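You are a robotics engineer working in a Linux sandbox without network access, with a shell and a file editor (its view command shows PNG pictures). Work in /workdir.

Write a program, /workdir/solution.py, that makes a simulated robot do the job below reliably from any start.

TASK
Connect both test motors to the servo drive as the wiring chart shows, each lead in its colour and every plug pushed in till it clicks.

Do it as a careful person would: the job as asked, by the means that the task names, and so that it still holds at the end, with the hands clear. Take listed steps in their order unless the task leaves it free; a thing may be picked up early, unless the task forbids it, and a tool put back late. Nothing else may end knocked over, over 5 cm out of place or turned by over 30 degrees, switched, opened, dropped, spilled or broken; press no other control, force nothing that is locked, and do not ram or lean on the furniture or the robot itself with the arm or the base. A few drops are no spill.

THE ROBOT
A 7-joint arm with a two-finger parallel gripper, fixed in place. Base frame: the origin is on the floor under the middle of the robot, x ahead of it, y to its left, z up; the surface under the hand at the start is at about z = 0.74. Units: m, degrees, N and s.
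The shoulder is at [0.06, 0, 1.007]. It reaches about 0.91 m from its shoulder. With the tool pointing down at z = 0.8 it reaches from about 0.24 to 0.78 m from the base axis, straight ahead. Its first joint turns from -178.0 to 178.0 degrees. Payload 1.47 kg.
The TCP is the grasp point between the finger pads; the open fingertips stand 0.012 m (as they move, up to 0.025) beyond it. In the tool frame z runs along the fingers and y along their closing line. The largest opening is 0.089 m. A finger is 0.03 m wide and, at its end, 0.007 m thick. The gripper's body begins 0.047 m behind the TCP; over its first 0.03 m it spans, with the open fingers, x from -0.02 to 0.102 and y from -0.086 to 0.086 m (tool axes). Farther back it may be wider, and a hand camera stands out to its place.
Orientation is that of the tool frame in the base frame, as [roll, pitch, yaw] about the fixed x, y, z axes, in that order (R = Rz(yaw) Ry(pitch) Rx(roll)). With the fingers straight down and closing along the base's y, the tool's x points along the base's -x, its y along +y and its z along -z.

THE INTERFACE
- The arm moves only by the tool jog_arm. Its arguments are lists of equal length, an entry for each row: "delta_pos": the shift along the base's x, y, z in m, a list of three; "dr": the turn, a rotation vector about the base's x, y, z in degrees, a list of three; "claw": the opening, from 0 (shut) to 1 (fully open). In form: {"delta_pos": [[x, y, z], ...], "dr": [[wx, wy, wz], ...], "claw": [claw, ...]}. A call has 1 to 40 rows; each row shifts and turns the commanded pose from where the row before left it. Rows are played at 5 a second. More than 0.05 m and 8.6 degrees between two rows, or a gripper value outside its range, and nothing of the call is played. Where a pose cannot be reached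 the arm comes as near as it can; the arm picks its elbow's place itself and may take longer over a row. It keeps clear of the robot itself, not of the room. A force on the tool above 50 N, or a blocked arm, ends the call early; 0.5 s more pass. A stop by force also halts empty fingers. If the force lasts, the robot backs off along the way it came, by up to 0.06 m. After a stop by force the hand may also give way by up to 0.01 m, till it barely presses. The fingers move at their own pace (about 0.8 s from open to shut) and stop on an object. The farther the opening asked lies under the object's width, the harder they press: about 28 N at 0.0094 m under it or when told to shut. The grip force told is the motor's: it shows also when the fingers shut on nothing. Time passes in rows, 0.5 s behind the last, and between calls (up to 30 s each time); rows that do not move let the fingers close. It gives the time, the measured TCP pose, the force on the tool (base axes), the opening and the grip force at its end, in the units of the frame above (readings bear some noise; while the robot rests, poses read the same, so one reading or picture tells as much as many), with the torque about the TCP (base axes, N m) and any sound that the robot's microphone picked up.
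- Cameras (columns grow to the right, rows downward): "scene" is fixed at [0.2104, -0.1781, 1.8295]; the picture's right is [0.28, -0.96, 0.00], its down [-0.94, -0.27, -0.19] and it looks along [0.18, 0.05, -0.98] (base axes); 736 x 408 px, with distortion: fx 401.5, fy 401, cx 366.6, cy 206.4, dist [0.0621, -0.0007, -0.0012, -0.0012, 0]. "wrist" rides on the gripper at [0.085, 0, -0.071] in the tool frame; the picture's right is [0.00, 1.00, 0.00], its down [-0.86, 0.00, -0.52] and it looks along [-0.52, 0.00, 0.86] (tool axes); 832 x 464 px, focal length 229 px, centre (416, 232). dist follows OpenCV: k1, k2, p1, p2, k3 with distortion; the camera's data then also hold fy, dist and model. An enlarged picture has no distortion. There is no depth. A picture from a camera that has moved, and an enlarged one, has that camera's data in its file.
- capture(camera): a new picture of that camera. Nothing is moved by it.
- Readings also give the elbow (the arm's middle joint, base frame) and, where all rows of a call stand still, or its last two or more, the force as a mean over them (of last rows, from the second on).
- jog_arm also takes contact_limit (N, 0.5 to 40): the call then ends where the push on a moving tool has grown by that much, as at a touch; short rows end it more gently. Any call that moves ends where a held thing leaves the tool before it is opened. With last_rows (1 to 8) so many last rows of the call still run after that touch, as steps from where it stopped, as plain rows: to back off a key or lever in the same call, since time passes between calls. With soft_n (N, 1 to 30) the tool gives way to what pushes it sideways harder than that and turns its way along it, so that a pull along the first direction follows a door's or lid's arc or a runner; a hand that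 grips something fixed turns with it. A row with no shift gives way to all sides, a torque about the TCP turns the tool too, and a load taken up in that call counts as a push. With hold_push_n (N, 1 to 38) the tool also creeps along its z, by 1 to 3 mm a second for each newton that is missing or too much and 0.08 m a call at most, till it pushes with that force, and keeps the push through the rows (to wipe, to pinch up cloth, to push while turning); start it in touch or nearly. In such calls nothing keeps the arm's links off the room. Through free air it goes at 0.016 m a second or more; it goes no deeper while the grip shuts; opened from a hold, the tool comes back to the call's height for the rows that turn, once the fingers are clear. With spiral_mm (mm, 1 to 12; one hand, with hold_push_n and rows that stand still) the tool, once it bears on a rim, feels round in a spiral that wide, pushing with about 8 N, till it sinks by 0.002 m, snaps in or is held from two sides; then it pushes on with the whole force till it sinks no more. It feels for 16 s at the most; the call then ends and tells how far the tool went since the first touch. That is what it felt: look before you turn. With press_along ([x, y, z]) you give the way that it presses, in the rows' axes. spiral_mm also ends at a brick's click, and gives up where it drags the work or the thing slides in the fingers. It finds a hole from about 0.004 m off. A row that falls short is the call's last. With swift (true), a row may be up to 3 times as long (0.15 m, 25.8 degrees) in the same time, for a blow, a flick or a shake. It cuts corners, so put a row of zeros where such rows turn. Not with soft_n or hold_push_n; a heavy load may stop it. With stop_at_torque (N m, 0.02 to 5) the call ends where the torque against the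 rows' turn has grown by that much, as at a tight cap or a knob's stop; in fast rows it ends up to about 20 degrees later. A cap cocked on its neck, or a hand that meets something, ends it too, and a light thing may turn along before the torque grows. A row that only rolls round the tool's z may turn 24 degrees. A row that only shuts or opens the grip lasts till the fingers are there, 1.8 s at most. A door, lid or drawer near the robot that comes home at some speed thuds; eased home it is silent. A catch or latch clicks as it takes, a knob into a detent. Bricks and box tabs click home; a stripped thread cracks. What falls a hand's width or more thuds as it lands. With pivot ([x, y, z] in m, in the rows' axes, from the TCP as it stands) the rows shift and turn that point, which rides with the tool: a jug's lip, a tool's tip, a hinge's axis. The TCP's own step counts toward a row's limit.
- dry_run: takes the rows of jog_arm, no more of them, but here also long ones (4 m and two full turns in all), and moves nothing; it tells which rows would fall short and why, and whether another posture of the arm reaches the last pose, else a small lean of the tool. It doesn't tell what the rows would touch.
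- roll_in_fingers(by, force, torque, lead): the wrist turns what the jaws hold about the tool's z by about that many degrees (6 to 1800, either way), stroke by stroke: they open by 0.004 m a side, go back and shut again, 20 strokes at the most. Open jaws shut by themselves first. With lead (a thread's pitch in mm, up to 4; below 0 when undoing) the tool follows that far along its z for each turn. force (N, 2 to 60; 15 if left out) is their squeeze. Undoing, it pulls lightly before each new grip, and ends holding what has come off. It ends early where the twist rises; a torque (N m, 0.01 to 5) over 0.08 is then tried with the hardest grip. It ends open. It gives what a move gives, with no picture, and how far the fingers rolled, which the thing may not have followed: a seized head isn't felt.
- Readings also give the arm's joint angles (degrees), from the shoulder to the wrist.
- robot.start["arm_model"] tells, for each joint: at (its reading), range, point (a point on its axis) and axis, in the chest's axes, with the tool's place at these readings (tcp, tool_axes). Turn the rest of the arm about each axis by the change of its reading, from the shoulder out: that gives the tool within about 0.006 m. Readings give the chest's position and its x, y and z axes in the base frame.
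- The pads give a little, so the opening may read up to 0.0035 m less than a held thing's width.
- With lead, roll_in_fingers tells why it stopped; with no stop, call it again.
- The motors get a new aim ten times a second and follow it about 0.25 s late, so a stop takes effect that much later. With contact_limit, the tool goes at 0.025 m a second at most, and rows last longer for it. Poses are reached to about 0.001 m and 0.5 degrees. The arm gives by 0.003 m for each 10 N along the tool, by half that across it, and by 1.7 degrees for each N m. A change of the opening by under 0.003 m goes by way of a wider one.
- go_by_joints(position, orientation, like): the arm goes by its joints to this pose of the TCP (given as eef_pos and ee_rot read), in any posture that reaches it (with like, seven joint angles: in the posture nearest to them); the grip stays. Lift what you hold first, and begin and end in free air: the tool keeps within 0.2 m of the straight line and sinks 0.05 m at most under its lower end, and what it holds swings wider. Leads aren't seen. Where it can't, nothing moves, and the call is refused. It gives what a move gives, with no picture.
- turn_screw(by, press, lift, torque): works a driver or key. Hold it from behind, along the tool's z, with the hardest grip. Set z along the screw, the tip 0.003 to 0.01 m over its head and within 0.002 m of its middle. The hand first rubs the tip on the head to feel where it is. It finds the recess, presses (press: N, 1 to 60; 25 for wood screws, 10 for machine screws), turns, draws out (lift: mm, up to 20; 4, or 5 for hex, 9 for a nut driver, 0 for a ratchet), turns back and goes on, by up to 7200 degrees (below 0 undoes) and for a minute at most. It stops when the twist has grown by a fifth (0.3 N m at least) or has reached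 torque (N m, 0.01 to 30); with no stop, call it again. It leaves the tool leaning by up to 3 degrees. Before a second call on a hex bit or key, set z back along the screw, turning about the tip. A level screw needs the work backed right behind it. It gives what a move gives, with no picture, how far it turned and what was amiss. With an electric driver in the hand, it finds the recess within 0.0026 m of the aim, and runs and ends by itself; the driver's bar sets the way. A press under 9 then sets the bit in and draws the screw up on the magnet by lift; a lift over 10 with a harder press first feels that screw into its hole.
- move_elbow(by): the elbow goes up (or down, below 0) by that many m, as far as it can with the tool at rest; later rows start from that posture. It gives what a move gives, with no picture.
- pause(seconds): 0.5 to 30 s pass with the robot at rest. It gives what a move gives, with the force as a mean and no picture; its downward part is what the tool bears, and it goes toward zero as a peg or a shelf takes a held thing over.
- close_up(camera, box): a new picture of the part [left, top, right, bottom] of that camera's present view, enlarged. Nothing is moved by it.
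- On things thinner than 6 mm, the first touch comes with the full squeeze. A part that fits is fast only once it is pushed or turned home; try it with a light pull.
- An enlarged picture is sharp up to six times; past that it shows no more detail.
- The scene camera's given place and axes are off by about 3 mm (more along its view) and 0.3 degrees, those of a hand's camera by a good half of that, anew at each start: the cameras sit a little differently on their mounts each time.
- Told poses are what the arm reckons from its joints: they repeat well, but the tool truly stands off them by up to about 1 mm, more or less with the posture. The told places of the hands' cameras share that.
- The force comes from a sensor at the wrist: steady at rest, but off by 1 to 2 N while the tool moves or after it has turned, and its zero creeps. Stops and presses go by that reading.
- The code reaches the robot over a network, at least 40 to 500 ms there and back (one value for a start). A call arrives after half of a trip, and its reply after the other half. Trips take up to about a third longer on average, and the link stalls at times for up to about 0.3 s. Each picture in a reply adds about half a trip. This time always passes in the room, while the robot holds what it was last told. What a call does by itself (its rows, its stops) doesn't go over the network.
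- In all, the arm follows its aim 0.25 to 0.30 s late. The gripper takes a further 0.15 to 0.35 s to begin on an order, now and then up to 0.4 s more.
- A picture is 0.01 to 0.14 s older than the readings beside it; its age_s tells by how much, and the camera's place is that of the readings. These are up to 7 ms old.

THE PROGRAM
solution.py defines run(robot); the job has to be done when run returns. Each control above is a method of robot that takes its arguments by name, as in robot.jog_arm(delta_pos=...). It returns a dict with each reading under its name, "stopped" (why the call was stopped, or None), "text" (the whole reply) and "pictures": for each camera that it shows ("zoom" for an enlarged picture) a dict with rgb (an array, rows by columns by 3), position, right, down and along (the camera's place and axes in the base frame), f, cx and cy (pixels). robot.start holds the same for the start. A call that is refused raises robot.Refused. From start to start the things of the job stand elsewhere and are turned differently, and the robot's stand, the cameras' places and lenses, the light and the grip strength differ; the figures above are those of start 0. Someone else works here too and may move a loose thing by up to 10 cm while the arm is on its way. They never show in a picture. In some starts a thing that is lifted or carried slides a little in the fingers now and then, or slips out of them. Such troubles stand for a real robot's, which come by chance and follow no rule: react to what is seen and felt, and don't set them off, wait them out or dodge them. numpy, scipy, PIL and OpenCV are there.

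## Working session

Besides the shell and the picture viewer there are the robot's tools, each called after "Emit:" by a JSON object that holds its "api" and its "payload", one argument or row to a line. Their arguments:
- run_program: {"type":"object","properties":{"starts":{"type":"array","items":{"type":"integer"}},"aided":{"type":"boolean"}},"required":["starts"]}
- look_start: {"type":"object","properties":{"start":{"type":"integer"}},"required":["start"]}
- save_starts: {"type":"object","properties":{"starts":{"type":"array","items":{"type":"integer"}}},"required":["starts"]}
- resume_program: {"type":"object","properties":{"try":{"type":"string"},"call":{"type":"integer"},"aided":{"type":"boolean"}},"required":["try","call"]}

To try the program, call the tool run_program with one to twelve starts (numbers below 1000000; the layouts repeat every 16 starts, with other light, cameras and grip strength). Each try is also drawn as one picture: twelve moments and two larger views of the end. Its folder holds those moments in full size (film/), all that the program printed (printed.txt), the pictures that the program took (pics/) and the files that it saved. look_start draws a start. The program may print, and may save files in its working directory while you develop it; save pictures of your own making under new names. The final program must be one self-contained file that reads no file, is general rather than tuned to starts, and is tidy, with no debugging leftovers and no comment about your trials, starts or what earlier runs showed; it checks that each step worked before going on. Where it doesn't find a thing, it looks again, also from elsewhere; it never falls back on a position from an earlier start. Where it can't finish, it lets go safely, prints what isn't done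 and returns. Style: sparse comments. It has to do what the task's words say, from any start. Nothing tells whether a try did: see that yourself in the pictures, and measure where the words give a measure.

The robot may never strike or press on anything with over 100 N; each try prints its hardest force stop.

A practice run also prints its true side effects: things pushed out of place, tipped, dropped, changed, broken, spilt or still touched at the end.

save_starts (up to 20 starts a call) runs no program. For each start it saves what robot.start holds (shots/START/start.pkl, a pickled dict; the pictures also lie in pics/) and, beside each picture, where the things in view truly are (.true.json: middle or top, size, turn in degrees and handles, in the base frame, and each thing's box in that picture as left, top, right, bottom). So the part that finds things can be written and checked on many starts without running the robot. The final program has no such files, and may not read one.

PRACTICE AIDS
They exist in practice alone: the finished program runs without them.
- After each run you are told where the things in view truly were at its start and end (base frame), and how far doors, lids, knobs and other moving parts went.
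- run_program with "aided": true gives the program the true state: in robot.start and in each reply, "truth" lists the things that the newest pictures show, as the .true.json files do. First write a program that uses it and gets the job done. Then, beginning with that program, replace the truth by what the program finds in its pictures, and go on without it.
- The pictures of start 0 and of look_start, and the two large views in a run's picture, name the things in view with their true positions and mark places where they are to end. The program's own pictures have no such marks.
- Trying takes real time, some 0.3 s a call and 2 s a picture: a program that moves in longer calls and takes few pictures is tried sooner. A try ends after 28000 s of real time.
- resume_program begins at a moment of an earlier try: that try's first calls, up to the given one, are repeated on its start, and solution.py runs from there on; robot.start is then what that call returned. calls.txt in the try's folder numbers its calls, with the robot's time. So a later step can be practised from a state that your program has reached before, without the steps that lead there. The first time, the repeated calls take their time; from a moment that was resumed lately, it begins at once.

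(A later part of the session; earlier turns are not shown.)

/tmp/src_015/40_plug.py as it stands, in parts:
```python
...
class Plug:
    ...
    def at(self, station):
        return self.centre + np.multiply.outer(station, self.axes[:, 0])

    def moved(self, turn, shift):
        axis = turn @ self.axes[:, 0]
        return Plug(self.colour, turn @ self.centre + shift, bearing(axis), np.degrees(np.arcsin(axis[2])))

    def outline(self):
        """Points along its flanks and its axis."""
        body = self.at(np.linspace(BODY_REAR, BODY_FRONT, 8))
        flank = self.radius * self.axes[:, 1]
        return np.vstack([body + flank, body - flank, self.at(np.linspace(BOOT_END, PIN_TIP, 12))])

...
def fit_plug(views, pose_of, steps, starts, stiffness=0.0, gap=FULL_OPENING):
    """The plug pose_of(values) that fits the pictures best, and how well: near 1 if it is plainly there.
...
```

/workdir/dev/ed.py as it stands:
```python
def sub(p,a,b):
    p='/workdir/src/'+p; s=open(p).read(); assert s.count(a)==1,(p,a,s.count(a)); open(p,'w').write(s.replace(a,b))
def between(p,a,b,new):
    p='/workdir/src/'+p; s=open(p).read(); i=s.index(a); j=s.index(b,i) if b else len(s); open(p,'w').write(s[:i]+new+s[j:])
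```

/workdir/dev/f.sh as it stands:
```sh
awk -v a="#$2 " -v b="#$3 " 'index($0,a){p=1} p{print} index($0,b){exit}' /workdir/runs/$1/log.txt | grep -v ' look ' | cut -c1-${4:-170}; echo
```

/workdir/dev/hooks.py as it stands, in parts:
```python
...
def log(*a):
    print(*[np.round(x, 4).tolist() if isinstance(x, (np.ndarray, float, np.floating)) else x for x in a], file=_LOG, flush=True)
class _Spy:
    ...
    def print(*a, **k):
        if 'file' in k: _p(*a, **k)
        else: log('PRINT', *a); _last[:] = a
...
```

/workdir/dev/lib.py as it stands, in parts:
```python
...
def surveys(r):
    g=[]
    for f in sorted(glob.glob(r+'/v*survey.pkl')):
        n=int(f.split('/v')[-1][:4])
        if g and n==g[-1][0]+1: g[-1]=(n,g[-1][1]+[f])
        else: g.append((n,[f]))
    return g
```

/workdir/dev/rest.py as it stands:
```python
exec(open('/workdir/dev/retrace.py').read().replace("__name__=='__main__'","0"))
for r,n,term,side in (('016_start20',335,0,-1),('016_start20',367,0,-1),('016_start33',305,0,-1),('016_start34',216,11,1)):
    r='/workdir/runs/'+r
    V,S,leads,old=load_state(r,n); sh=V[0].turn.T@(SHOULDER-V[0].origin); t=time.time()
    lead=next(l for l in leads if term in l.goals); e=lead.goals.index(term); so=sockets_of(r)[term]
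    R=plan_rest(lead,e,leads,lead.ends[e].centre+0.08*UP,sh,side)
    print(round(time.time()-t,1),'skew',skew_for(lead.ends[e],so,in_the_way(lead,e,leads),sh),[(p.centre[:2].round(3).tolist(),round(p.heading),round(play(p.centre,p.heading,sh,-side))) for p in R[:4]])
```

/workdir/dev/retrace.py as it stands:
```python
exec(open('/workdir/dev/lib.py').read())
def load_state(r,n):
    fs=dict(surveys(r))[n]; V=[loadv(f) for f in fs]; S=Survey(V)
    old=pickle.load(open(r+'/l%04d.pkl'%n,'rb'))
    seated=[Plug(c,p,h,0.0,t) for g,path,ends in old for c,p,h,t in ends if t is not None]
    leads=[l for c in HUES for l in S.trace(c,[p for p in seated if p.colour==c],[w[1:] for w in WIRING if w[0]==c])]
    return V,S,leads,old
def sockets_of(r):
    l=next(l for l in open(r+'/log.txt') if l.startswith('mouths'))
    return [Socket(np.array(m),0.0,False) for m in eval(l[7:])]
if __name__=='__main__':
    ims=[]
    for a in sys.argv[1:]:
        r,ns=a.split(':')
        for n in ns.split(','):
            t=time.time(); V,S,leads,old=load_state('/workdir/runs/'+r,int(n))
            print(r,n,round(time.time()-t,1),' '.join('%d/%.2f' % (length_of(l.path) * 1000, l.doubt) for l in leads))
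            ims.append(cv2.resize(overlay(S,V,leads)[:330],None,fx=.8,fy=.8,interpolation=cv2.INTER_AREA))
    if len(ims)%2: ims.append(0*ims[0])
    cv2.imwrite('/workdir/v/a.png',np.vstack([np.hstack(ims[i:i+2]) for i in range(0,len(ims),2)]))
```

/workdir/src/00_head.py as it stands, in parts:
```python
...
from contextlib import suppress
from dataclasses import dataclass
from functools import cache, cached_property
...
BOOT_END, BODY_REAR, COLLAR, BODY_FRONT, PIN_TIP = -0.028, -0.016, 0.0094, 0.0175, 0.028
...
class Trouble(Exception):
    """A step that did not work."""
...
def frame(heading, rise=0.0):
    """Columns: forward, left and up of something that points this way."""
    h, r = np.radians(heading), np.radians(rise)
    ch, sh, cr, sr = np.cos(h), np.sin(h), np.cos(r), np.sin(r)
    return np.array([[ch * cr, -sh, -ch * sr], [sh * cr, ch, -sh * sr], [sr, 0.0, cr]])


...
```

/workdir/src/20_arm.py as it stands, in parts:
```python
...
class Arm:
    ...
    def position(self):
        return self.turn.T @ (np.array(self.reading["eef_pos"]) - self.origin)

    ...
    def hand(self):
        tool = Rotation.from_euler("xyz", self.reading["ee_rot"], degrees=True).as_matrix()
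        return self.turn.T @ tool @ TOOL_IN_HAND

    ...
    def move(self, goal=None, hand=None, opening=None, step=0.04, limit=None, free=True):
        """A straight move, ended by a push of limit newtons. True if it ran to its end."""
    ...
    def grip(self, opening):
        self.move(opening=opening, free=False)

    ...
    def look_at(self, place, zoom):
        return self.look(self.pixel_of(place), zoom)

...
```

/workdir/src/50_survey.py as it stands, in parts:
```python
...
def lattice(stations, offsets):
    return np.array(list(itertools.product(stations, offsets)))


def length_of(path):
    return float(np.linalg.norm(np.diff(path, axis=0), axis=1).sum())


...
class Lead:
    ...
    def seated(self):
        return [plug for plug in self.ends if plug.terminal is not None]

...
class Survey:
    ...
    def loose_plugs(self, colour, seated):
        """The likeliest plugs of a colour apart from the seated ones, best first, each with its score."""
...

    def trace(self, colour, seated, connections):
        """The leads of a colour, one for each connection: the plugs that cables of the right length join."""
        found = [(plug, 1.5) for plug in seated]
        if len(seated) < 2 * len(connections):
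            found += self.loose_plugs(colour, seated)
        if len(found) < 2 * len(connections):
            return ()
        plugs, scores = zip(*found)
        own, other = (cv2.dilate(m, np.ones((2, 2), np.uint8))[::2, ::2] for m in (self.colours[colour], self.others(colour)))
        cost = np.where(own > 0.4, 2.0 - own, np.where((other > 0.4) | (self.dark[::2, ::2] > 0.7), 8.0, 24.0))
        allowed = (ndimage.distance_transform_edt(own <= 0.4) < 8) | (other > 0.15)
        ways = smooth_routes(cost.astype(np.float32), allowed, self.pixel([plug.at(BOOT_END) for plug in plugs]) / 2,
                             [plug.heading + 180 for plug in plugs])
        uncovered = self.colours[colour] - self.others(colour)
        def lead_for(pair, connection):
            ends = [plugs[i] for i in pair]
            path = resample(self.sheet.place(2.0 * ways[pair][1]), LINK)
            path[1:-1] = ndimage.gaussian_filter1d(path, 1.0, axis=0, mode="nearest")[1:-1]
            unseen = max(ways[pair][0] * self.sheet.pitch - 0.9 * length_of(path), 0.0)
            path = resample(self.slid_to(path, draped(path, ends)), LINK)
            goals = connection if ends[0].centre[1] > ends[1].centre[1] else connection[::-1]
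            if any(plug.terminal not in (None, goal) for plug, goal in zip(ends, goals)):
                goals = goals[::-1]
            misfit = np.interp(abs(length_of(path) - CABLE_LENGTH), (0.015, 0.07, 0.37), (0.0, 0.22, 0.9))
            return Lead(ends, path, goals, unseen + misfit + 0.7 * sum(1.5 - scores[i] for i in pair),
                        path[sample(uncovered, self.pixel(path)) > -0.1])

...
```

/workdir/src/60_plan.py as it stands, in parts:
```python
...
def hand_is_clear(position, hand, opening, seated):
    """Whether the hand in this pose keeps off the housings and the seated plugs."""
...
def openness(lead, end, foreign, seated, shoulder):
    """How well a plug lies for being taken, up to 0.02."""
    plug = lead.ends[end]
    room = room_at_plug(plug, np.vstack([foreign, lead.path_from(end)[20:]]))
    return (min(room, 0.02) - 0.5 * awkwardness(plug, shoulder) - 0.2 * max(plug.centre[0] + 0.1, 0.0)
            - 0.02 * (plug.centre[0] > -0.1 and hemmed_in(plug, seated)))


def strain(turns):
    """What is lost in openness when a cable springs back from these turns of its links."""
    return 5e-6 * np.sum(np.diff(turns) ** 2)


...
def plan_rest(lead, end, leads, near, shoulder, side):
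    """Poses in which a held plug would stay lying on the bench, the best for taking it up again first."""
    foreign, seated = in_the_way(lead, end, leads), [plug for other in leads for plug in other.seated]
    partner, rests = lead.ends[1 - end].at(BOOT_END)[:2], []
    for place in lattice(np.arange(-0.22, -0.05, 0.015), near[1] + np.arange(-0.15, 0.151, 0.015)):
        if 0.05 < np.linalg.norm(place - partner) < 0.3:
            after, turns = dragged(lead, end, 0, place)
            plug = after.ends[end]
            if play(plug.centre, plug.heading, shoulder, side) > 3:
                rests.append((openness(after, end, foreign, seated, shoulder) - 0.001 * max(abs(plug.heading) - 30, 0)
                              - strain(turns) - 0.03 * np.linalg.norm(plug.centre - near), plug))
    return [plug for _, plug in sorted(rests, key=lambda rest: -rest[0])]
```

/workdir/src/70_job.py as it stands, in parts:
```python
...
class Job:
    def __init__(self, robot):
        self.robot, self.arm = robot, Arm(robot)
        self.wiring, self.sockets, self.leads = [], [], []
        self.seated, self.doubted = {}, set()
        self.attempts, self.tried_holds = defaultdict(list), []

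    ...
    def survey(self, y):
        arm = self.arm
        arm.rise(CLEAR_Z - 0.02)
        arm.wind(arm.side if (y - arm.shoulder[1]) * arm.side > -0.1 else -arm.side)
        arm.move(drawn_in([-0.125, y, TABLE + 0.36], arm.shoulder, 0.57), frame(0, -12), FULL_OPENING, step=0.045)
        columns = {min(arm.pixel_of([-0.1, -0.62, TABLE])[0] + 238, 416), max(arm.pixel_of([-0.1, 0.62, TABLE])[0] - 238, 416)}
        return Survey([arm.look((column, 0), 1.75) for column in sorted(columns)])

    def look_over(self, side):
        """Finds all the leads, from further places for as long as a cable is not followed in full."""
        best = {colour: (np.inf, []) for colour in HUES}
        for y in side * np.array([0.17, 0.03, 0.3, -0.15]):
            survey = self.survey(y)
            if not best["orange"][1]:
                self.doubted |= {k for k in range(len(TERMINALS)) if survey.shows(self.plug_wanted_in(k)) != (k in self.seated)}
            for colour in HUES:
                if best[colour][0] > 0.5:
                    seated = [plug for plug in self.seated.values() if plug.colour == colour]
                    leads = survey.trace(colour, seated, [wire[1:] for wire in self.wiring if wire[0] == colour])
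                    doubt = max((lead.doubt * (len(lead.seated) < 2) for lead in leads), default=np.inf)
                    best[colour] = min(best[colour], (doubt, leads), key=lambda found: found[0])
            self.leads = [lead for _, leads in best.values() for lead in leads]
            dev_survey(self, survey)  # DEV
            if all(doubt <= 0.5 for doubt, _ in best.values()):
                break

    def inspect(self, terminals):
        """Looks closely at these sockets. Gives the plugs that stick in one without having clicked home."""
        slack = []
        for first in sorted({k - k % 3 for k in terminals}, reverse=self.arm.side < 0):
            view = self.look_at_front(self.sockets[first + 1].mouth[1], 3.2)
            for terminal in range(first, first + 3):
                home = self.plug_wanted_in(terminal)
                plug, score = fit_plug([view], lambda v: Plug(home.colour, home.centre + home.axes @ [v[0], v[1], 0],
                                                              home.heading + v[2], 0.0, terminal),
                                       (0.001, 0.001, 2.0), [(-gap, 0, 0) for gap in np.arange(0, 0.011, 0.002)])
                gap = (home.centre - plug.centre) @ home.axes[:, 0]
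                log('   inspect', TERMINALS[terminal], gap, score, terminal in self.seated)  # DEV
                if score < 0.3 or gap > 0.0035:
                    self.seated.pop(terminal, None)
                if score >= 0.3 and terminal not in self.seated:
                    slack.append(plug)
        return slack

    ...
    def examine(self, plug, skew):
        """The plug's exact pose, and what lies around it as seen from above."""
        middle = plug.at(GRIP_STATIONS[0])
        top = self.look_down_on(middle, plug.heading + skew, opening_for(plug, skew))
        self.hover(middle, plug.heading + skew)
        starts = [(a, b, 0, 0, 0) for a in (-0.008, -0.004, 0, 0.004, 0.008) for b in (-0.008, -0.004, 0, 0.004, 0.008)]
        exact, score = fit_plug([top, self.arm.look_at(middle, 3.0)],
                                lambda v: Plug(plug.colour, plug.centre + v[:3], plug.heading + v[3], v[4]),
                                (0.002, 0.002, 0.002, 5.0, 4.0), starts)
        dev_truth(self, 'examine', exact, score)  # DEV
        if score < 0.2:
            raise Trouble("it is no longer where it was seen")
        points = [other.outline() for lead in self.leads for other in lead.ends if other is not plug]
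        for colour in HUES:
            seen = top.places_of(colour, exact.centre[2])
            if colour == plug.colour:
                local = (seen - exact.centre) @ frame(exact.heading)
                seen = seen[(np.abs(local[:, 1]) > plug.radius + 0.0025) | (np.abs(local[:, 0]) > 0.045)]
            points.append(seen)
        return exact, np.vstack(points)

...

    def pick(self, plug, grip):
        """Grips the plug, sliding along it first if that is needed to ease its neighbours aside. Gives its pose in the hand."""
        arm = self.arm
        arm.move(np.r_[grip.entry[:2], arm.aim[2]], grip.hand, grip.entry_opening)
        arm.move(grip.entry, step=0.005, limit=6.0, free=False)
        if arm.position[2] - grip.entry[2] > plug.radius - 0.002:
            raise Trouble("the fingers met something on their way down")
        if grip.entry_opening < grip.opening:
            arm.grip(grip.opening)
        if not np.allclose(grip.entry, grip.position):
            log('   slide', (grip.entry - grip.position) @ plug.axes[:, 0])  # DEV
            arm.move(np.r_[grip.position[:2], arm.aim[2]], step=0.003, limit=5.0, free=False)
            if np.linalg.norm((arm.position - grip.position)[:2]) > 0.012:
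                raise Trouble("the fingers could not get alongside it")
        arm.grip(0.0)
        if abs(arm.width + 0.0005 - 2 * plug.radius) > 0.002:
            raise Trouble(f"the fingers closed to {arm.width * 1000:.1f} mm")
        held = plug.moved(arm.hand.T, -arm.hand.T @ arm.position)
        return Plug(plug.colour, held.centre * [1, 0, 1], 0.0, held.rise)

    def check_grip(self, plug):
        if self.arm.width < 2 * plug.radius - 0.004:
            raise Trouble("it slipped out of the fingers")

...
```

View /workdir/v/a.png

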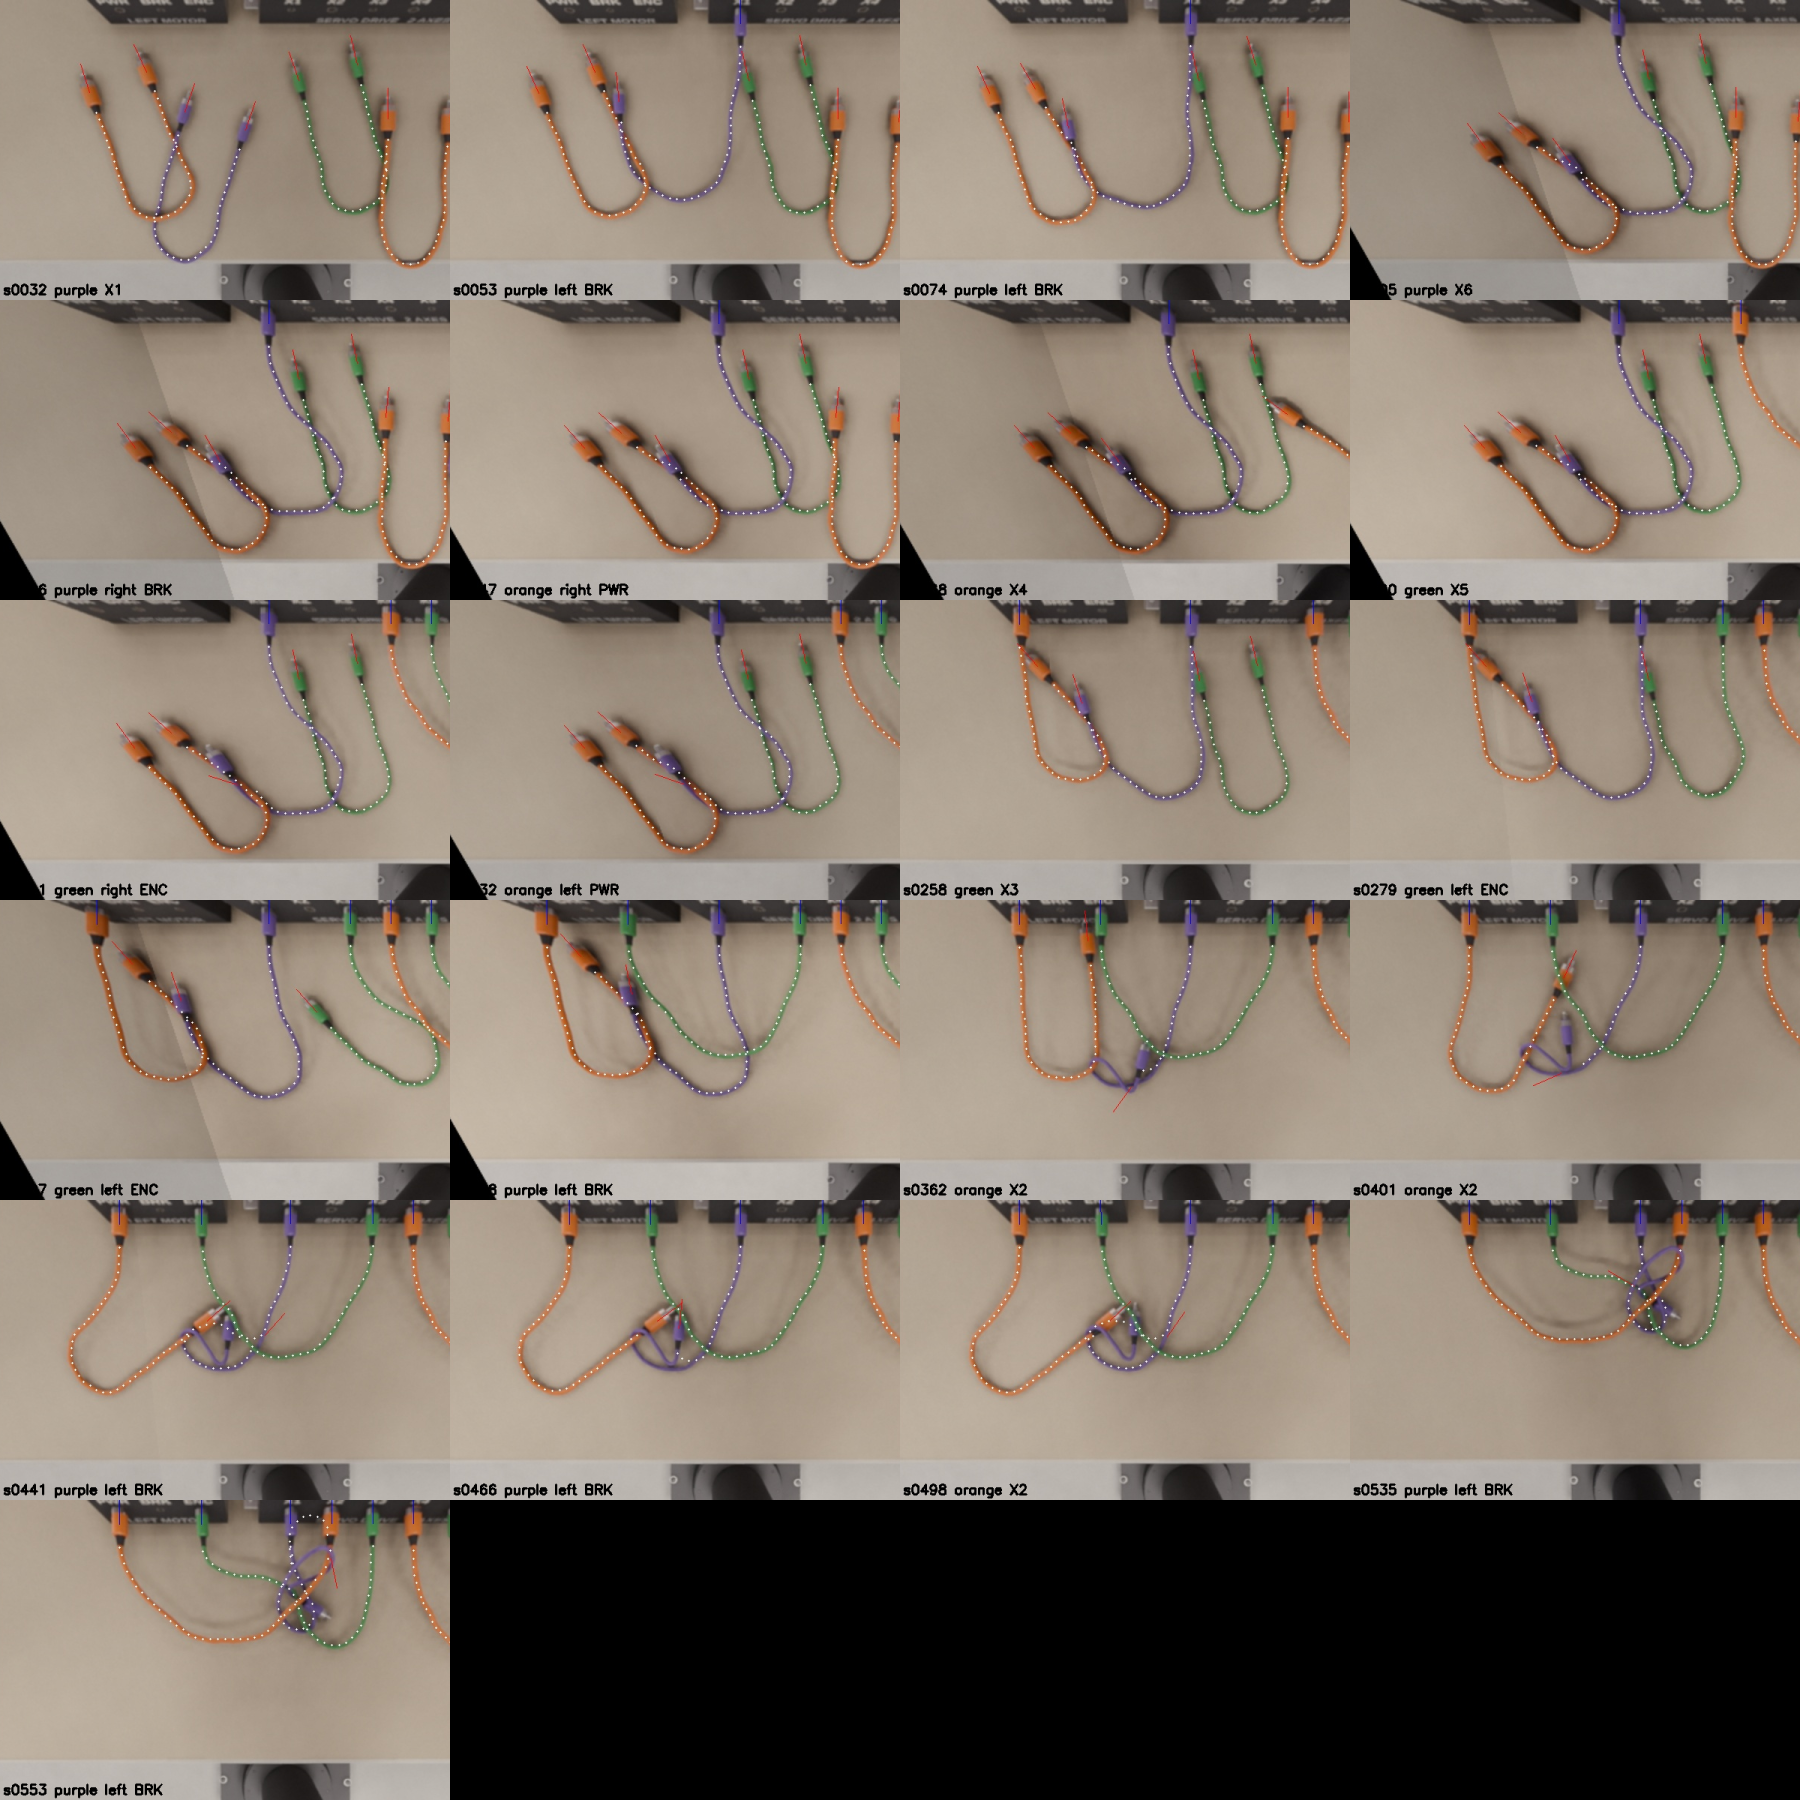

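```bash
cd /workdir && grep -m3 '   plan' runs/019_start63/log.txt | cut -c1-420; cp -r src /tmp/src_019 && python3 - <<'E'
exec(open('/workdir/dev/ed.py').read())
between('70_job.py','    def pick(self, plug, grip):','    def check_grip','''    def slide(self, plug, grip):
        """Moves the open fingers along the plug, spreading them where a neighbour draws it along. Gives its pose now."""
        arm, axes, offset = self.arm, frame(plug.heading), grip.position - plug.centre
        for _ in range(8):
            along, aside, _ = (plug.centre + offset - arm.aim) @ axes
            if abs(along) < 0.003:
                return plug
            blocked = not arm.move(arm.aim + axes @ [np.clip(along, -0.02, 0.02), aside, 0], step=0.003, limit=5.0, free=False)
            now, score = fit_plug([arm.look_at(plug.centre, 2.5)], plug.nudged, (0.003, 0.002, 5.0),
                                  [(*shift, 0) for shift in lattice(np.arange(-0.02, 0.021, 0.004), (-0.004, 0, 0.004))])
            log('   slid', along, aside, blocked, (now.centre - plug.centre) @ axes, now.heading - plug.heading, score)  # DEV
            drawn_along = score > 0.3 and np.linalg.norm(now.centre - plug.centre) > 0.004
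            if drawn_along:
                plug = now
            if blocked and abs((plug.centre + offset - arm.position) @ axes[:, 0]) < 0.008:
                return plug
            if (blocked or drawn_along) and hand_is_clear(arm.aim, grip.hand, grip.opening + 0.02, self.seated.values()):
                arm.grip(grip.opening + 0.02)
                arm.grip(grip.opening)
            elif blocked:
                break
        raise Trouble("the fingers could not get alongside it")

    def pick(self, plug, grip):
        """Grips the plug, sliding along it first if that is needed to ease its neighbours aside. Gives its pose in the hand."""
        arm = self.arm
        arm.move(np.r_[grip.entry[:2], arm.aim[2]], grip.hand, grip.entry_opening)
        arm.move(grip.entry, step=0.005, limit=6.0, free=False)
        if arm.position[2] - grip.entry[2] > plug.radius - 0.002:
            raise Trouble("the fingers met something on their way down")
        if grip.entry_opening < grip.opening:
            arm.grip(grip.opening)
        if not np.allclose(grip.entry, grip.position):
            log('   slide', (grip.entry - grip.position) @ plug.axes[:, 0])  # DEV
            plug = self.slide(plug, grip)
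        arm.grip(0.0)
        if abs(arm.width + 0.0005 - 2 * plug.radius) > 0.002:
            raise Trouble(f"the fingers closed to {arm.width * 1000:.1f} mm")
        held = plug.moved(arm.hand.T, -arm.hand.T @ arm.position)
        return Plug(plug.colour, held.centre * [1, 0, 1], 0.0, held.rise)

''')
sub('40_plug.py','''    def outline(self):''','''    def nudged(self, by):
        """Shifted forward and to the left, and turned."""
        return replace(self, centre=self.centre + frame(self.heading) @ [by[0], by[1], 0], heading=self.heading + by[2])

    def outline(self):''')
sub('00_head.py','import dataclass','import dataclass, replace')
sub('70_job.py','''                plug, score = fit_plug([view], lambda v: Plug(home.colour, home.centre + home.axes @ [v[0], v[1], 0],
                                                              home.heading + v[2], 0.0, terminal),
                                       (0.001, 0.001, 2.0), [(-gap, 0, 0) for gap in np.arange(0, 0.011, 0.002)])
''','''                plug, score = fit_plug([view], home.nudged, (0.001, 0.001, 2.0),
                                       [(-gap, 0, 0) for gap in np.arange(0, 0.011, 0.002)])
''')
E
for r in 019_start55:165:176 019_start63:55:64 019_start63:335:346 019_start57:240:248; do IFS=: read a b c <<<"$r"; bash dev/f.sh $a $b $c 200 | grep -v room; done
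```

```text
   plan {'X2': (0.48, 3.69), 'left PWR': (0.05, 3.24), 'X4': (0.52, 3.81), 'right PWR': (0.0, 2.66), 'X1': (0.35, 1.94), 'left BRK': (0.53, 2.35), 'X6': (0.0, 2.1), 'right BRK': (0.0, 2.0), 'X3': (0.09, 2.24), 'left ENC': (0.36, 2.34), 'X5': (0.0, 3.05), 'right ENC': (0.0, 3.06)}
   plan {'X2': (0.98, 4.47), 'left PWR': (0.1, 4.45), 'X4': (0.47, 4.93), 'right PWR': (0.05, 3.84), 'left BRK': (1.19, 3.15), 'X6': (0.05, 3.33), 'right BRK': (0.05, 3.23), 'left ENC': (1.11, 3.83), 'X3': (0.15, 3.78), 'X5': (0.05, 4.27), 'right ENC': (0.05, 4.21)}
   plan {'X2': (0.62, 3.29), 'left PWR': (0.11, 3.6), 'X4': (0.57, 4.16), 'right PWR': (0.05, 3.03), 'left BRK': (0.91, 2.26), 'X6': (0.05, 2.37), 'right BRK': (0.05, 2.37), 'left ENC': (1.19, 2.98), 'X3': (0.15, 2.92), 'X5': (0.05, 3.39), 'right ENC': (0.05, 3.34)}
   survey s0165 372/0.28 382/0.03 373/0.02 378/0.04 375/-0.09 382/-0.09 set()
   plan {'left PWR': (0.1, 3.63), 'X2': (0.1, 6.43), 'left BRK': (0.1, 4.89), 'X1': (0.33, 5.8), 'left ENC': (0.75, 3.5), 'X5': (1.48, 3.47)}
WORK green X5 [-0.054, -0.3255, 0.7465] -24.0
   skew 0.0
    #166 jog t 260.9 [0.6031, -0.4668, 0.8908] F [-1.0, 0.7, -0.3] w 0.0204 J [-20, 64, -54, 46, 50, 81, 147] 
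    #168 jog t 262.2 [0.5286, -0.4371, 0.8797] F [-0.6, -0.5, -1.4] w 0.0208 J [-6, 55, -61, 74, 47, 76, 137] 
    #169 jog t 263.2 [0.528, -0.437, 0.8356] F [-1.0, 0.4, -0.9] w 0.0204 J [-6, 57, -59, 77, 49, 72, 136] 
   examine [-0.0558, -0.323, 0.7467] -21.0 -0.7 score 0.83 
    #171 jog t 264.6 [0.5072, -0.4268, 0.8351] F [-0.5, 0.9, -0.7] w 0.0204 J [-2, 54, -60, 85, 49, 69, 131] 
    #172 jog t 268.0 [0.507, -0.4272, 0.7656] F [0.5, 0.4, 1.0] w 0.0204 J [-4, 60, -56, 86, 54, 63, 129] 6.0
   slide -0.014
    #173 jog t 269.1 [0.5075, -0.4276, 0.7656] F [-0.3, 0.2, 0.3] w 0.0204 J [-4, 60, -56, 86, 54, 63, 129] 5.0 stopped in row 3: the force on the tool changed by as much as was asked; the commanded p
PRINT The plug for X5: the fingers could not get alongside it.
TROUBLE the fingers could not get alongside it
    #174 jog t 270.4 [0.5085, -0.4262, 0.7652] F [0.6, 1.5, 1.7] w 0.0293 J [-4, 60, -56, 86, 54, 63, 129] 
    #175 jog t 272.2 [0.5078, -0.4268, 0.7945] F [-0.4, -0.1, -0.4] w 0.0296 J [-3, 57, -57, 85, 51, 65, 130] 3.5
    #176 jog t 273.6 [0.5077, -0.4272, 0.7942] F [-0.8, -0.1, -0.8] w 0.0491 J [-3, 57, -57, 85, 51, 65, 130] 

    #56 jog t 87.3 [0.4779, 0.2197, 0.88] F [-0.3, -0.3, -0.3] w 0.0208 J [-44, 27, 78, 122, -32, 56, -134] 
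    #57 jog t 88.4 [0.4778, 0.2192, 0.8347] F [0.0, -0.2, -0.1] w 0.0208 J [-38, 30, 70, 124, -38, 51, -131] 
   examine [-0.1068, 0.2835, 0.7482] 3.7 -1.3 score 0.82 
    #59 jog t 90.0 [0.5321, 0.2237, 0.8347] F [0.2, -0.4, 0.0] w 0.0036 J [-29, 37, 62, 112, -40, 55, -131] 
    #60 jog t 93.5 [0.5319, 0.2239, 0.7671] F [-0.1, 0.1, 0.1] w 0.0036 J [-24, 43, 54, 113, -47, 49, -127] 6.0
    #61 jog t 94.7 [0.5319, 0.2239, 0.7671] F [0.0, -0.1, 0.4] w 0.0204 J [-24, 43, 54, 113, -47, 49, -127] 
   slide 0.054
    #62 jog t 99.2 [0.4791, 0.2194, 0.767] F [0.3, -0.2, -0.4] w 0.0204 J [-29, 37, 57, 124, -46, 43, -123] 5.0
    #63 jog t 100.7 [0.4792, 0.2194, 0.767] F [0.5, -0.2, -0.2] w 0.006 J [-29, 37, 57, 124, -46, 43, -123] 
PRINT The plug for left BRK: the fingers closed to 6.0 mm.
TROUBLE the fingers closed to 6.0 mm
    #64 jog t 101.5 [0.4791, 0.2197, 0.7679] F [0.3, -0.1, 0.2] w 0.006 J [-29, 36, 57, 124, -46, 43, -123] 6.0

    #336 jog t 584.9 [0.4868, 0.2056, 0.8797] F [-0.2, -0.3, 0.4] w 0.0208 J [-47, 29, 79, 121, -35, 57, -140] 
    #337 jog t 586.1 [0.4867, 0.206, 0.8343] F [0.3, -0.2, 0.3] w 0.0208 J [-41, 33, 71, 123, -40, 52, -137] 
   examine [-0.0982, 0.2703, 0.7481] 16.8 -2.3 score 0.8 
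    #339 jog t 587.8 [0.5281, 0.2171, 0.8343] F [0.3, -0.2, 0.4] w 0.0127 J [-33, 39, 66, 113, -43, 57, -142] 
    #340 jog t 591.3 [0.5281, 0.2173, 0.7668] F [0.1, 0.0, -0.2] w 0.0127 J [-27, 45, 57, 114, -50, 50, -138] 6.0
    #341 jog t 592.5 [0.5281, 0.2174, 0.7668] F [0.1, 0.0, 0.1] w 0.0208 J [-27, 45, 57, 114, -50, 50, -138] 
   slide 0.043
    #342 jog t 596.2 [0.4871, 0.2059, 0.7666] F [0.5, 0.1, 0.0] w 0.0208 J [-33, 40, 60, 123, -50, 46, -136] 5.0
    #343 jog t 597.5 [0.4872, 0.206, 0.7666] F [0.5, 0.2, -0.3] w 0.0127 J [-33, 40, 60, 123, -50, 46, -136] 
    #344 jog t 600.5 [0.4873, 0.2056, 0.8249] F [0.6, 0.1, -0.8] w 0.0127 J [-40, 34, 70, 123, -42, 51, -141] 7.0
    #345 dry every row is in reach
    #346 jog t 603.7 [0.544, 0.2223, 0.8246] F [-0.1, -0.1, -0.3] w 0.0127 J [-28, 37, 59, 112, -43, 52, -126] 10.0

    #241 jog t 433.3 [0.2444, 0.4298, 0.8797] F [-0.5, -0.1, 0.0] w 0.0212 J [-4, 20, 75, 124, -25, 53, -138] 
    #242 jog t 434.5 [0.2448, 0.4302, 0.8348] F [-0.1, 0.2, -0.1] w 0.0212 J [2, 25, 66, 125, -32, 48, -134] 
   examine [-0.1589, 0.1443, 0.7472] 3.9 1.3 score 0.76 
    #244 jog t 436.1 [0.2577, 0.4444, 0.8346] F [-0.2, 0.1, -0.4] w 0.0212 J [5, 29, 64, 121, -35, 50, -138] 
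    #245 jog t 439.5 [0.257, 0.4441, 0.7668] F [0.0, 0.1, 0.2] w 0.0212 J [13, 36, 54, 122, -44, 43, -132] 6.0
   slide 0.02
    #246 jog t 441.6 [0.2442, 0.4291, 0.7668] F [1.0, 1.8, 0.2] w 0.0212 J [11, 34, 55, 126, -44, 41, -131] 5.0
    #247 jog t 443.0 [0.2444, 0.4291, 0.7667] F [0.4, 1.4, 0.2] w 0.0128 J [11, 34, 55, 126, -44, 41, -130] 
    #248 jog t 446.1 [0.2441, 0.4289, 0.8251] F [0.9, 2.3, -1.0] w 0.0128 J [3, 27, 65, 126, -34, 47, -136] 7.0
```

```bash
cd /workdir && ls -d runs/*start15 runs/*start47 runs/*start31 2>/dev/null; python3 dev/sum.py 17 | cut -c1-700; for n in 12 13 14 15; do python3 dev/sum.py $n | grep start15 | cut -c1-900; done
```

```text
runs/011_start15
runs/017_start47
start40 OK #302 surveys 13  P:X6 P:rBRK O:rPWR O:X4 G:X5 G:rENC P:lBRK P:X1 G:X3 G:lENC O:X2(back #257) O:lPWR
start41 OK #692 surveys 30  P:X6 O:rPWR O:X4 G:rENC G:X5(pull s0116) G:X5(pull s0141) G:X5(pull s0166) G:X3 G:lENC P:X1(pull s0237) P:X1(back #270) P:lBRK O:X2 O:lPWR(skew #327) G:X5(pull s0353) P:rBRK(pull s0378) G:X5(pull s0412) P:rBRK(pull s0437) P:rBRK(pull s0470) P:rBRK(pull s0505) P:rBRK(pull s0537) <<s0537 #548 the arm could not change its posture (it found no >> G:X5(pull s0555) P:rBRK(back #594) G:X5(pull s0609) G:X5(pull s0634) G:X5
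start42 OK #352 surveys 14  G:X3 G:lENC P:X1(back #82) P:lBRK O:X2 O:lPWR O:X4 O:rPWR P:rBRK(pull s0204) P:X6(pull s0229) G:rENC G:X5 P:rBRK(back #306) P:X6
start43 OK #349 surveys 22  O:rPWR O:X4 P:rBRK(pull s0083) P:X6 P:rBRK G:X5 G:rENC P:X1 P:lBRK G:lENC G:X3 O:X2 O:lPWR
start44 OK #323 surveys 14  P:X6 P:rBRK O:rPWR O:X4 G:X5 G:rENC(skew #137) G:lENC G:X3 O:X2 O:lPWR(skew #226) P:X1 P:lBRK(pull s0268) P:lBRK(skew #293)
start45 OK #313 surveys 14  O:lPWR O:X2 P:lBRK(back #87) P:X1 G:lENC(back #135) G:X3 O:rPWR O:X4 G:X5 G:rENC P:X6(back #268) P:rBRK(skew #283)
start46 OK #304 surveys 13  P:rBRK P:X6 O:rPWR O:X4 G:rENC G:X5(miss#154) P:X1 P:lBRK G:lENC G:X3 O:X2 O:lPWR(skew #274)
start47 OK #469 surveys 22  P:X1 P:lBRK(pull s0053) P:X6 P:rBRK O:rPWR O:X4(back #156) G:X5 G:rENC P:lBRK(pull s0218) O:lPWR G:X3 G:lENC(pull s0296) G:lENC P:lBRK(pull s0350) <<s0350 #365 the fingers closed to 0.0 mm on its cable.>> P:lBRK(pull s0380) O:X2 P:lBRK
start48 OK #301 surveys 12  O:lPWR O:X2 P:lBRK P:X1 G:lENC(back #124) G:X3 O:rPWR O:X4 P:X6(back #214) P:rBRK G:X5 G:rENC
start51 FAIL #184 surveys 8  P:X6 P:rBRK O:rPWR O:X4 G:X5(pull s0116) G:X5 G:rENC <<s0183 #184 the arm could not change its posture (it found no >> <<s0183 #184 left PWR, left BRK, left ENC, X1, X2, X3.>>
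start52 OK #410 surveys 17  P:rBRK O:X4 O:rPWR P:X6 G:X5(pull s0116) G:rENC G:X5(pull s0162) G:X5 G:X3 G:lENC O:X2 P:lBRK P:X1(pull s0297) P:X1(back #330) O:lPWR(pull s0345) O:lPWR(skew #380)
```

```bash
cd /workdir && python3 - <<'E'
exec(open('/workdir/dev/ed.py').read())
between('70_job.py','    def slide(self, plug, grip):','    def pick(self','''    def slide(self, plug, grip):
        """Moves the open fingers along the plug, spreading them where a neighbour draws it along. Gives its pose now."""
        arm, axes, offset = self.arm, frame(plug.heading), grip.position - plug.centre
        starts = [(*shift, 0) for shift in lattice(np.arange(-0.02, 0.021, 0.004), (-0.004, 0, 0.004))]
        for _ in range(8):
            along, aside, _ = (plug.centre + offset - arm.aim) @ axes
            stride = axes @ [np.clip(along, -0.02, 0.02), aside, 0]
            if abs(along) < 0.003 or not arm.move(arm.aim + stride, step=0.003, limit=5.0, free=False):
                break
            now, score = fit_plug([arm.look_at(plug.centre, 2.5)], plug.nudged, (0.003, 0.002, 5.0), starts)
            log('   slid', along, aside, (now.centre - plug.centre) @ axes, now.heading - plug.heading, score)  # DEV
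            if score > 0.3 and np.linalg.norm(now.centre - plug.centre) > 0.004:
                plug = now
                if hand_is_clear(arm.aim, grip.hand, grip.opening + 0.02, self.seated.values()):
                    arm.grip(grip.opening + 0.02)
                    arm.grip(grip.opening)
        if abs((plug.centre + offset - arm.position) @ axes[:, 0]) > 0.012:
            raise Trouble("the fingers could not get alongside it")
        return plug

''')
# rest
sub('60_plan.py','''                rests.append((openness(after, end, foreign, seated, shoulder) - 0.001 * max(abs(plug.heading) - 30, 0)
                              - strain(turns) - 0.03 * np.linalg.norm(plug.centre - near), plug))
''','''                detour = length_of(np.array([near, plug.centre, lead.ends[end].centre])[:, :2])
                rests.append((min(openness(after, end, foreign, seated, shoulder), 0.01) - strain(turns)
                              - 0.001 * max(abs(plug.heading) - 30, 0) - 0.08 * detour, plug))
''')
# phantoms
sub('50_survey.py','''    def trace(self, colour, seated, connections):
        """The leads of a colour, one for each connection: the plugs that cables of the right length join."""
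        found = [(plug, 1.5) for plug in seated]
        if len(seated) < 2 * len(connections):
            found += self.loose_plugs(colour, seated)
''','''    def trace(self, colour, seated, connections, phantoms):
        """The leads of a colour, one for each connection: the plugs that cables of the right length join.

        phantoms are plugs that a closer look did not bear out.
        """
        found = [(plug, 1.5) for plug in seated]
        if len(seated) < 2 * len(connections):
            found += [(plug, score - 0.4 * sum(map(plug.resembles, phantoms)))
                      for plug, score in self.loose_plugs(colour, seated)]
''')
sub('50_survey.py','''Lead(ends, path, goals, unseen + misfit + 0.7 * sum(1.5 - scores[i] for i in pair),
                        path[''','''Lead(ends, path, goals, doubt, path[''')
sub('50_survey.py','''            return Lead(ends, path, goals, doubt''','''            doubt = np.interp(unseen + misfit, (0, 0.5, 3.5), (0, 0.5, 1.5)) + 0.7 * sum(1.5 - scores[i] for i in pair)
            return Lead(ends, path, goals, doubt''')
sub('40_plug.py','''    def outline(self):''','''    def resembles(self, other):
        return self.colour == other.colour and np.linalg.norm(self.at(BOOT_END) - other.at(BOOT_END)) < 0.02

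    def outline(self):''')
sub('70_job.py','''                    leads = survey.trace(colour, seated, [wire[1:] for wire in self.wiring if wire[0] == colour])
''','''                    connections = [wire[1:] for wire in self.wiring if wire[0] == colour]
                    leads = survey.trace(colour, seated, connections, self.phantoms)
''')
sub('70_job.py','self.attempts, self.tried_holds = defaultdict(list), []','self.attempts, self.tried_holds, self.phantoms = defaultdict(list), [], []')
sub('70_job.py','''        if score < 0.2:
''','''        if score < 0.2:
            self.phantoms.append(plug)
''')
E
sed -i 's/for w in WIRING if w\[0\]==c\])\]/for w in WIRING if w[0]==c],[])]/' dev/retrace.py
cat > dev/cmp.py <<'E'
exec(open('/workdir/dev/retrace.py').read().replace("__name__=='__main__'","0"))
from multiprocessing import Pool
def one(a):
    r,n=a
    V,S,leads,old=load_state(r,n)
    return r,n,[(l.ends[0].colour[0],[(p.centre[:2].round(3).tolist(),int(p.heading)) for p in l.ends if p.terminal is None],round(length_of(l.path),3),round(float(l.doubt),2)) for l in leads if len(l.seated)<2]
r='/workdir/runs/'+sys.argv[1]
jobs=[(r,n) for n,_ in surveys(r) if int(sys.argv[2])<=n<=int(sys.argv[3])]
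with Pool(4) as P:
    for x in P.map(one,jobs): print(x[1],x[2])
E
nproc; python3 dev/cmp.py 019_start63 355 800; python3 dev/rest.py
```

```text
2
362 [('o', [([-0.025, 0.259], 6)], 0.387, -0.04), ('p', [([-0.182, 0.184], -12)], 0.321, 0.6)]
365 [('o', [([-0.025, 0.261], 12)], 0.389, -0.08), ('p', [([-0.182, 0.186], -12)], 0.289, 0.61)]
368 [('o', [([-0.025, 0.259], 6)], 0.383, 0.02), ('p', [([-0.182, 0.188], 126)], 0.139, 0.6)]
373 [('o', [([-0.025, 0.256], 0)], 0.394, -0.0), ('p', [([-0.188, 0.25], 36)], 0.239, 0.56)]
401 [('o', [([-0.075, 0.224], -24)], 0.383, 0.05), ('p', [([-0.148, 0.221], 6)], 0.211, 0.64)]
404 [('o', [([-0.075, 0.224], -30)], 0.387, -0.09), ('p', [([-0.147, 0.221], 6)], 0.207, 0.65)]
407 [('o', [([-0.073, 0.224], -24)], 0.384, 0.05), ('p', [([-0.148, 0.221], 6)], 0.212, 0.61)]
412 [('o', [([-0.075, 0.225], -24)], 0.391, 0.16), ('p', [([-0.163, 0.28], 36)], 0.249, 0.63)]
441 [('o', [([-0.132, 0.233], -48)], 0.385, 0.18), ('p', [([-0.142, 0.204], -6)], 0.195, 0.58)]
444 [('o', [([-0.133, 0.234], -48)], 0.385, 0.14), ('p', [([-0.142, 0.204], -6)], 0.195, 0.61)]
447 [('o', [([-0.132, 0.233], -66)], 0.381, 0.14), ('p', [([-0.151, 0.154], -42)], 0.358, 0.5)]
452 [('o', [([-0.133, 0.236], -48)], 0.385, 0.08), ('p', [([-0.147, 0.259], 18)], 0.241, 0.59)]
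466 [('o', [([-0.132, 0.233], -54)], 0.384, 0.24), ('p', [([-0.142, 0.204], -6)], 0.195, 0.6)]
469 [('o', [([-0.133, 0.234], -48)], 0.384, 0.12), ('p', [([-0.142, 0.204], -6)], 0.195, 0.62)]
472 [('o', [([-0.132, 0.233], -66)], 0.381, 0.16), ('p', [([-0.151, 0.154], -42)], 0.358, 0.43)]
498 [('o', [([-0.133, 0.231], -48)], 0.382, 0.11), ('p', [([-0.135, 0.196], 0)], 0.183, 0.78)]
501 [('o', [([-0.135, 0.231], -54)], 0.385, 0.07), ('p', [([-0.135, 0.19], -120)], 0.321, 0.74)]
504 [('o', [([-0.132, 0.231], -48)], 0.382, 0.03), ('p', [([-0.153, 0.153], -36)], 0.357, 0.57)]
509 [('o', [([-0.133, 0.234], -54)], 0.384, 0.1), ('p', [([-0.136, 0.192], -132)], 0.322, 0.51)]
535 [('p', [([-0.111, 0.096], -132)], 0.055, 0.59)]
538 [('p', [([-0.052, 0.081], -174)], 0.339, 0.58)]
553 [('p', [([-0.112, 0.096], -132)], 0.058, 0.64)]
556 [('p', [([-0.052, 0.08], -174)], 0.354, 0.54)]
559 [('p', [([-0.115, 0.09], -138)], 0.061, 0.6)]
564 [('p', [([-0.076, 0.151], 48)], 0.206, 0.67)]
595 [('p', [([-0.15, 0.159], 72)], 0.14, 0.6)]
598 [('p', [([-0.153, 0.157], 78)], 0.139, 0.74)]
601 [('p', [([-0.15, 0.16], 72)], 0.145, 0.71)]
604 [('p', [([-0.126, 0.108], -18)], 0.203, 0.69)]
609 [('p', [([-0.154, 0.159], 78)], 0.137, 0.61)]
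612 [('p', [([-0.128, 0.108], -54)], 0.181, 0.76)]
615 [('p', [([-0.09, 0.111], 24)], 0.236, 0.7)]
620 [('p', [([-0.151, 0.157], 72)], 0.138, 0.7)]
633 [('p', [([-0.151, 0.157], 72)], 0.138, 0.63)]
636 [('p', [([-0.153, 0.157], 78)], 0.14, 0.75)]
639 [('p', [([-0.15, 0.159], 72)], 0.141, 0.58)]
642 [('p', [([-0.126, 0.108], -18)], 0.203, 0.68)]
647 [('p', [([-0.126, 0.108], -18)], 0.201, 0.66)]
650 [('p', [([-0.153, 0.156], 78)], 0.138, 0.69)]
653 [('p', [([-0.091, 0.111], 24)], 0.237, 0.58)]
658 [('p', [([-0.15, 0.159], 72)], 0.139, 0.68)]
682 [('p', [([-0.154, 0.157], 84)], 0.135, 0.63)]
685 [('p', [([-0.153, 0.159], 78)], 0.137, 0.59)]
688 [('p', [([-0.157, 0.157], 90)], 0.133, 0.69)]
693 [('p', [([-0.148, 0.162], 72)], 0.138, 0.48)]
706 [('p', [([-0.15, 0.16], 72)], 0.138, 0.56)]
709 [('p', [([-0.15, 0.162], 72)], 0.138, 0.48)]
712 [('p', [([-0.122, 0.165], 12)], 0.165, 0.71)]
715 [('p', [([-0.154, 0.157], 84)], 0.133, 0.66)]
720 [('p', [([-0.154, 0.162], 78)], 0.136, 0.52)]
723 [('p', [([-0.153, 0.159], 78)], 0.137, 0.62)]
726 [('p', [([-0.16, 0.153], 120)], 0.113, 0.76)]
731 [('p', [([-0.15, 0.162], 72)], 0.139, 0.48)]
757 [('p', [([-0.122, 0.163], 36)], 0.195, 0.72)]
760 [('p', [([-0.132, 0.109], -54)], 0.165, 0.71)]
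763 [('p', [([-0.108, 0.198], 54)], 0.229, 0.69)]
766 [('p', [([-0.132, 0.108], -54)], 0.159, 0.74)]
771 [('p', [([-0.114, 0.168], 36)], 0.193, 0.66)]
774 [('p', [([-0.135, 0.163], 60)], 0.178, 0.68)]
777 [('p', [([-0.112, 0.16], 24)], 0.185, 0.5)]
782 [('p', [([-0.124, 0.16], 36)], 0.192, 0.7)]
796 [('p', [([-0.132, 0.107], -54)], 0.161, 0.69)]
799 [('p', [([-0.132, 0.108], -54)], 0.156, 0.71)]
1.8 skew -26.820040244796246 [([-0.108, 0.162], 28, 25), ([-0.093, 0.163], 26, 25), ([-0.064, 0.178], 22, 21), ([-0.078, 0.177], 26, 21)]
1.7 skew -24.299445675840587 [([-0.078, 0.17], 28, 19), ([-0.093, 0.169], 32, 18), ([-0.063, 0.185], 26, 17), ([-0.138, 0.095], 26, 26)]
1.1 skew -7.566145695312798 [([-0.106, 0.245], 31, 32), ([-0.06, 0.334], 48, -1), ([-0.077, 0.261], 26, 30), ([-0.091, 0.26], 30, 29)]
1.0 skew 10.799811985632633 [([-0.062, -0.316], -27, 35), ([-0.061, -0.33], -33, 28), ([-0.077, -0.315], -31, 35), ([-0.077, -0.301], -25, 42)]
```

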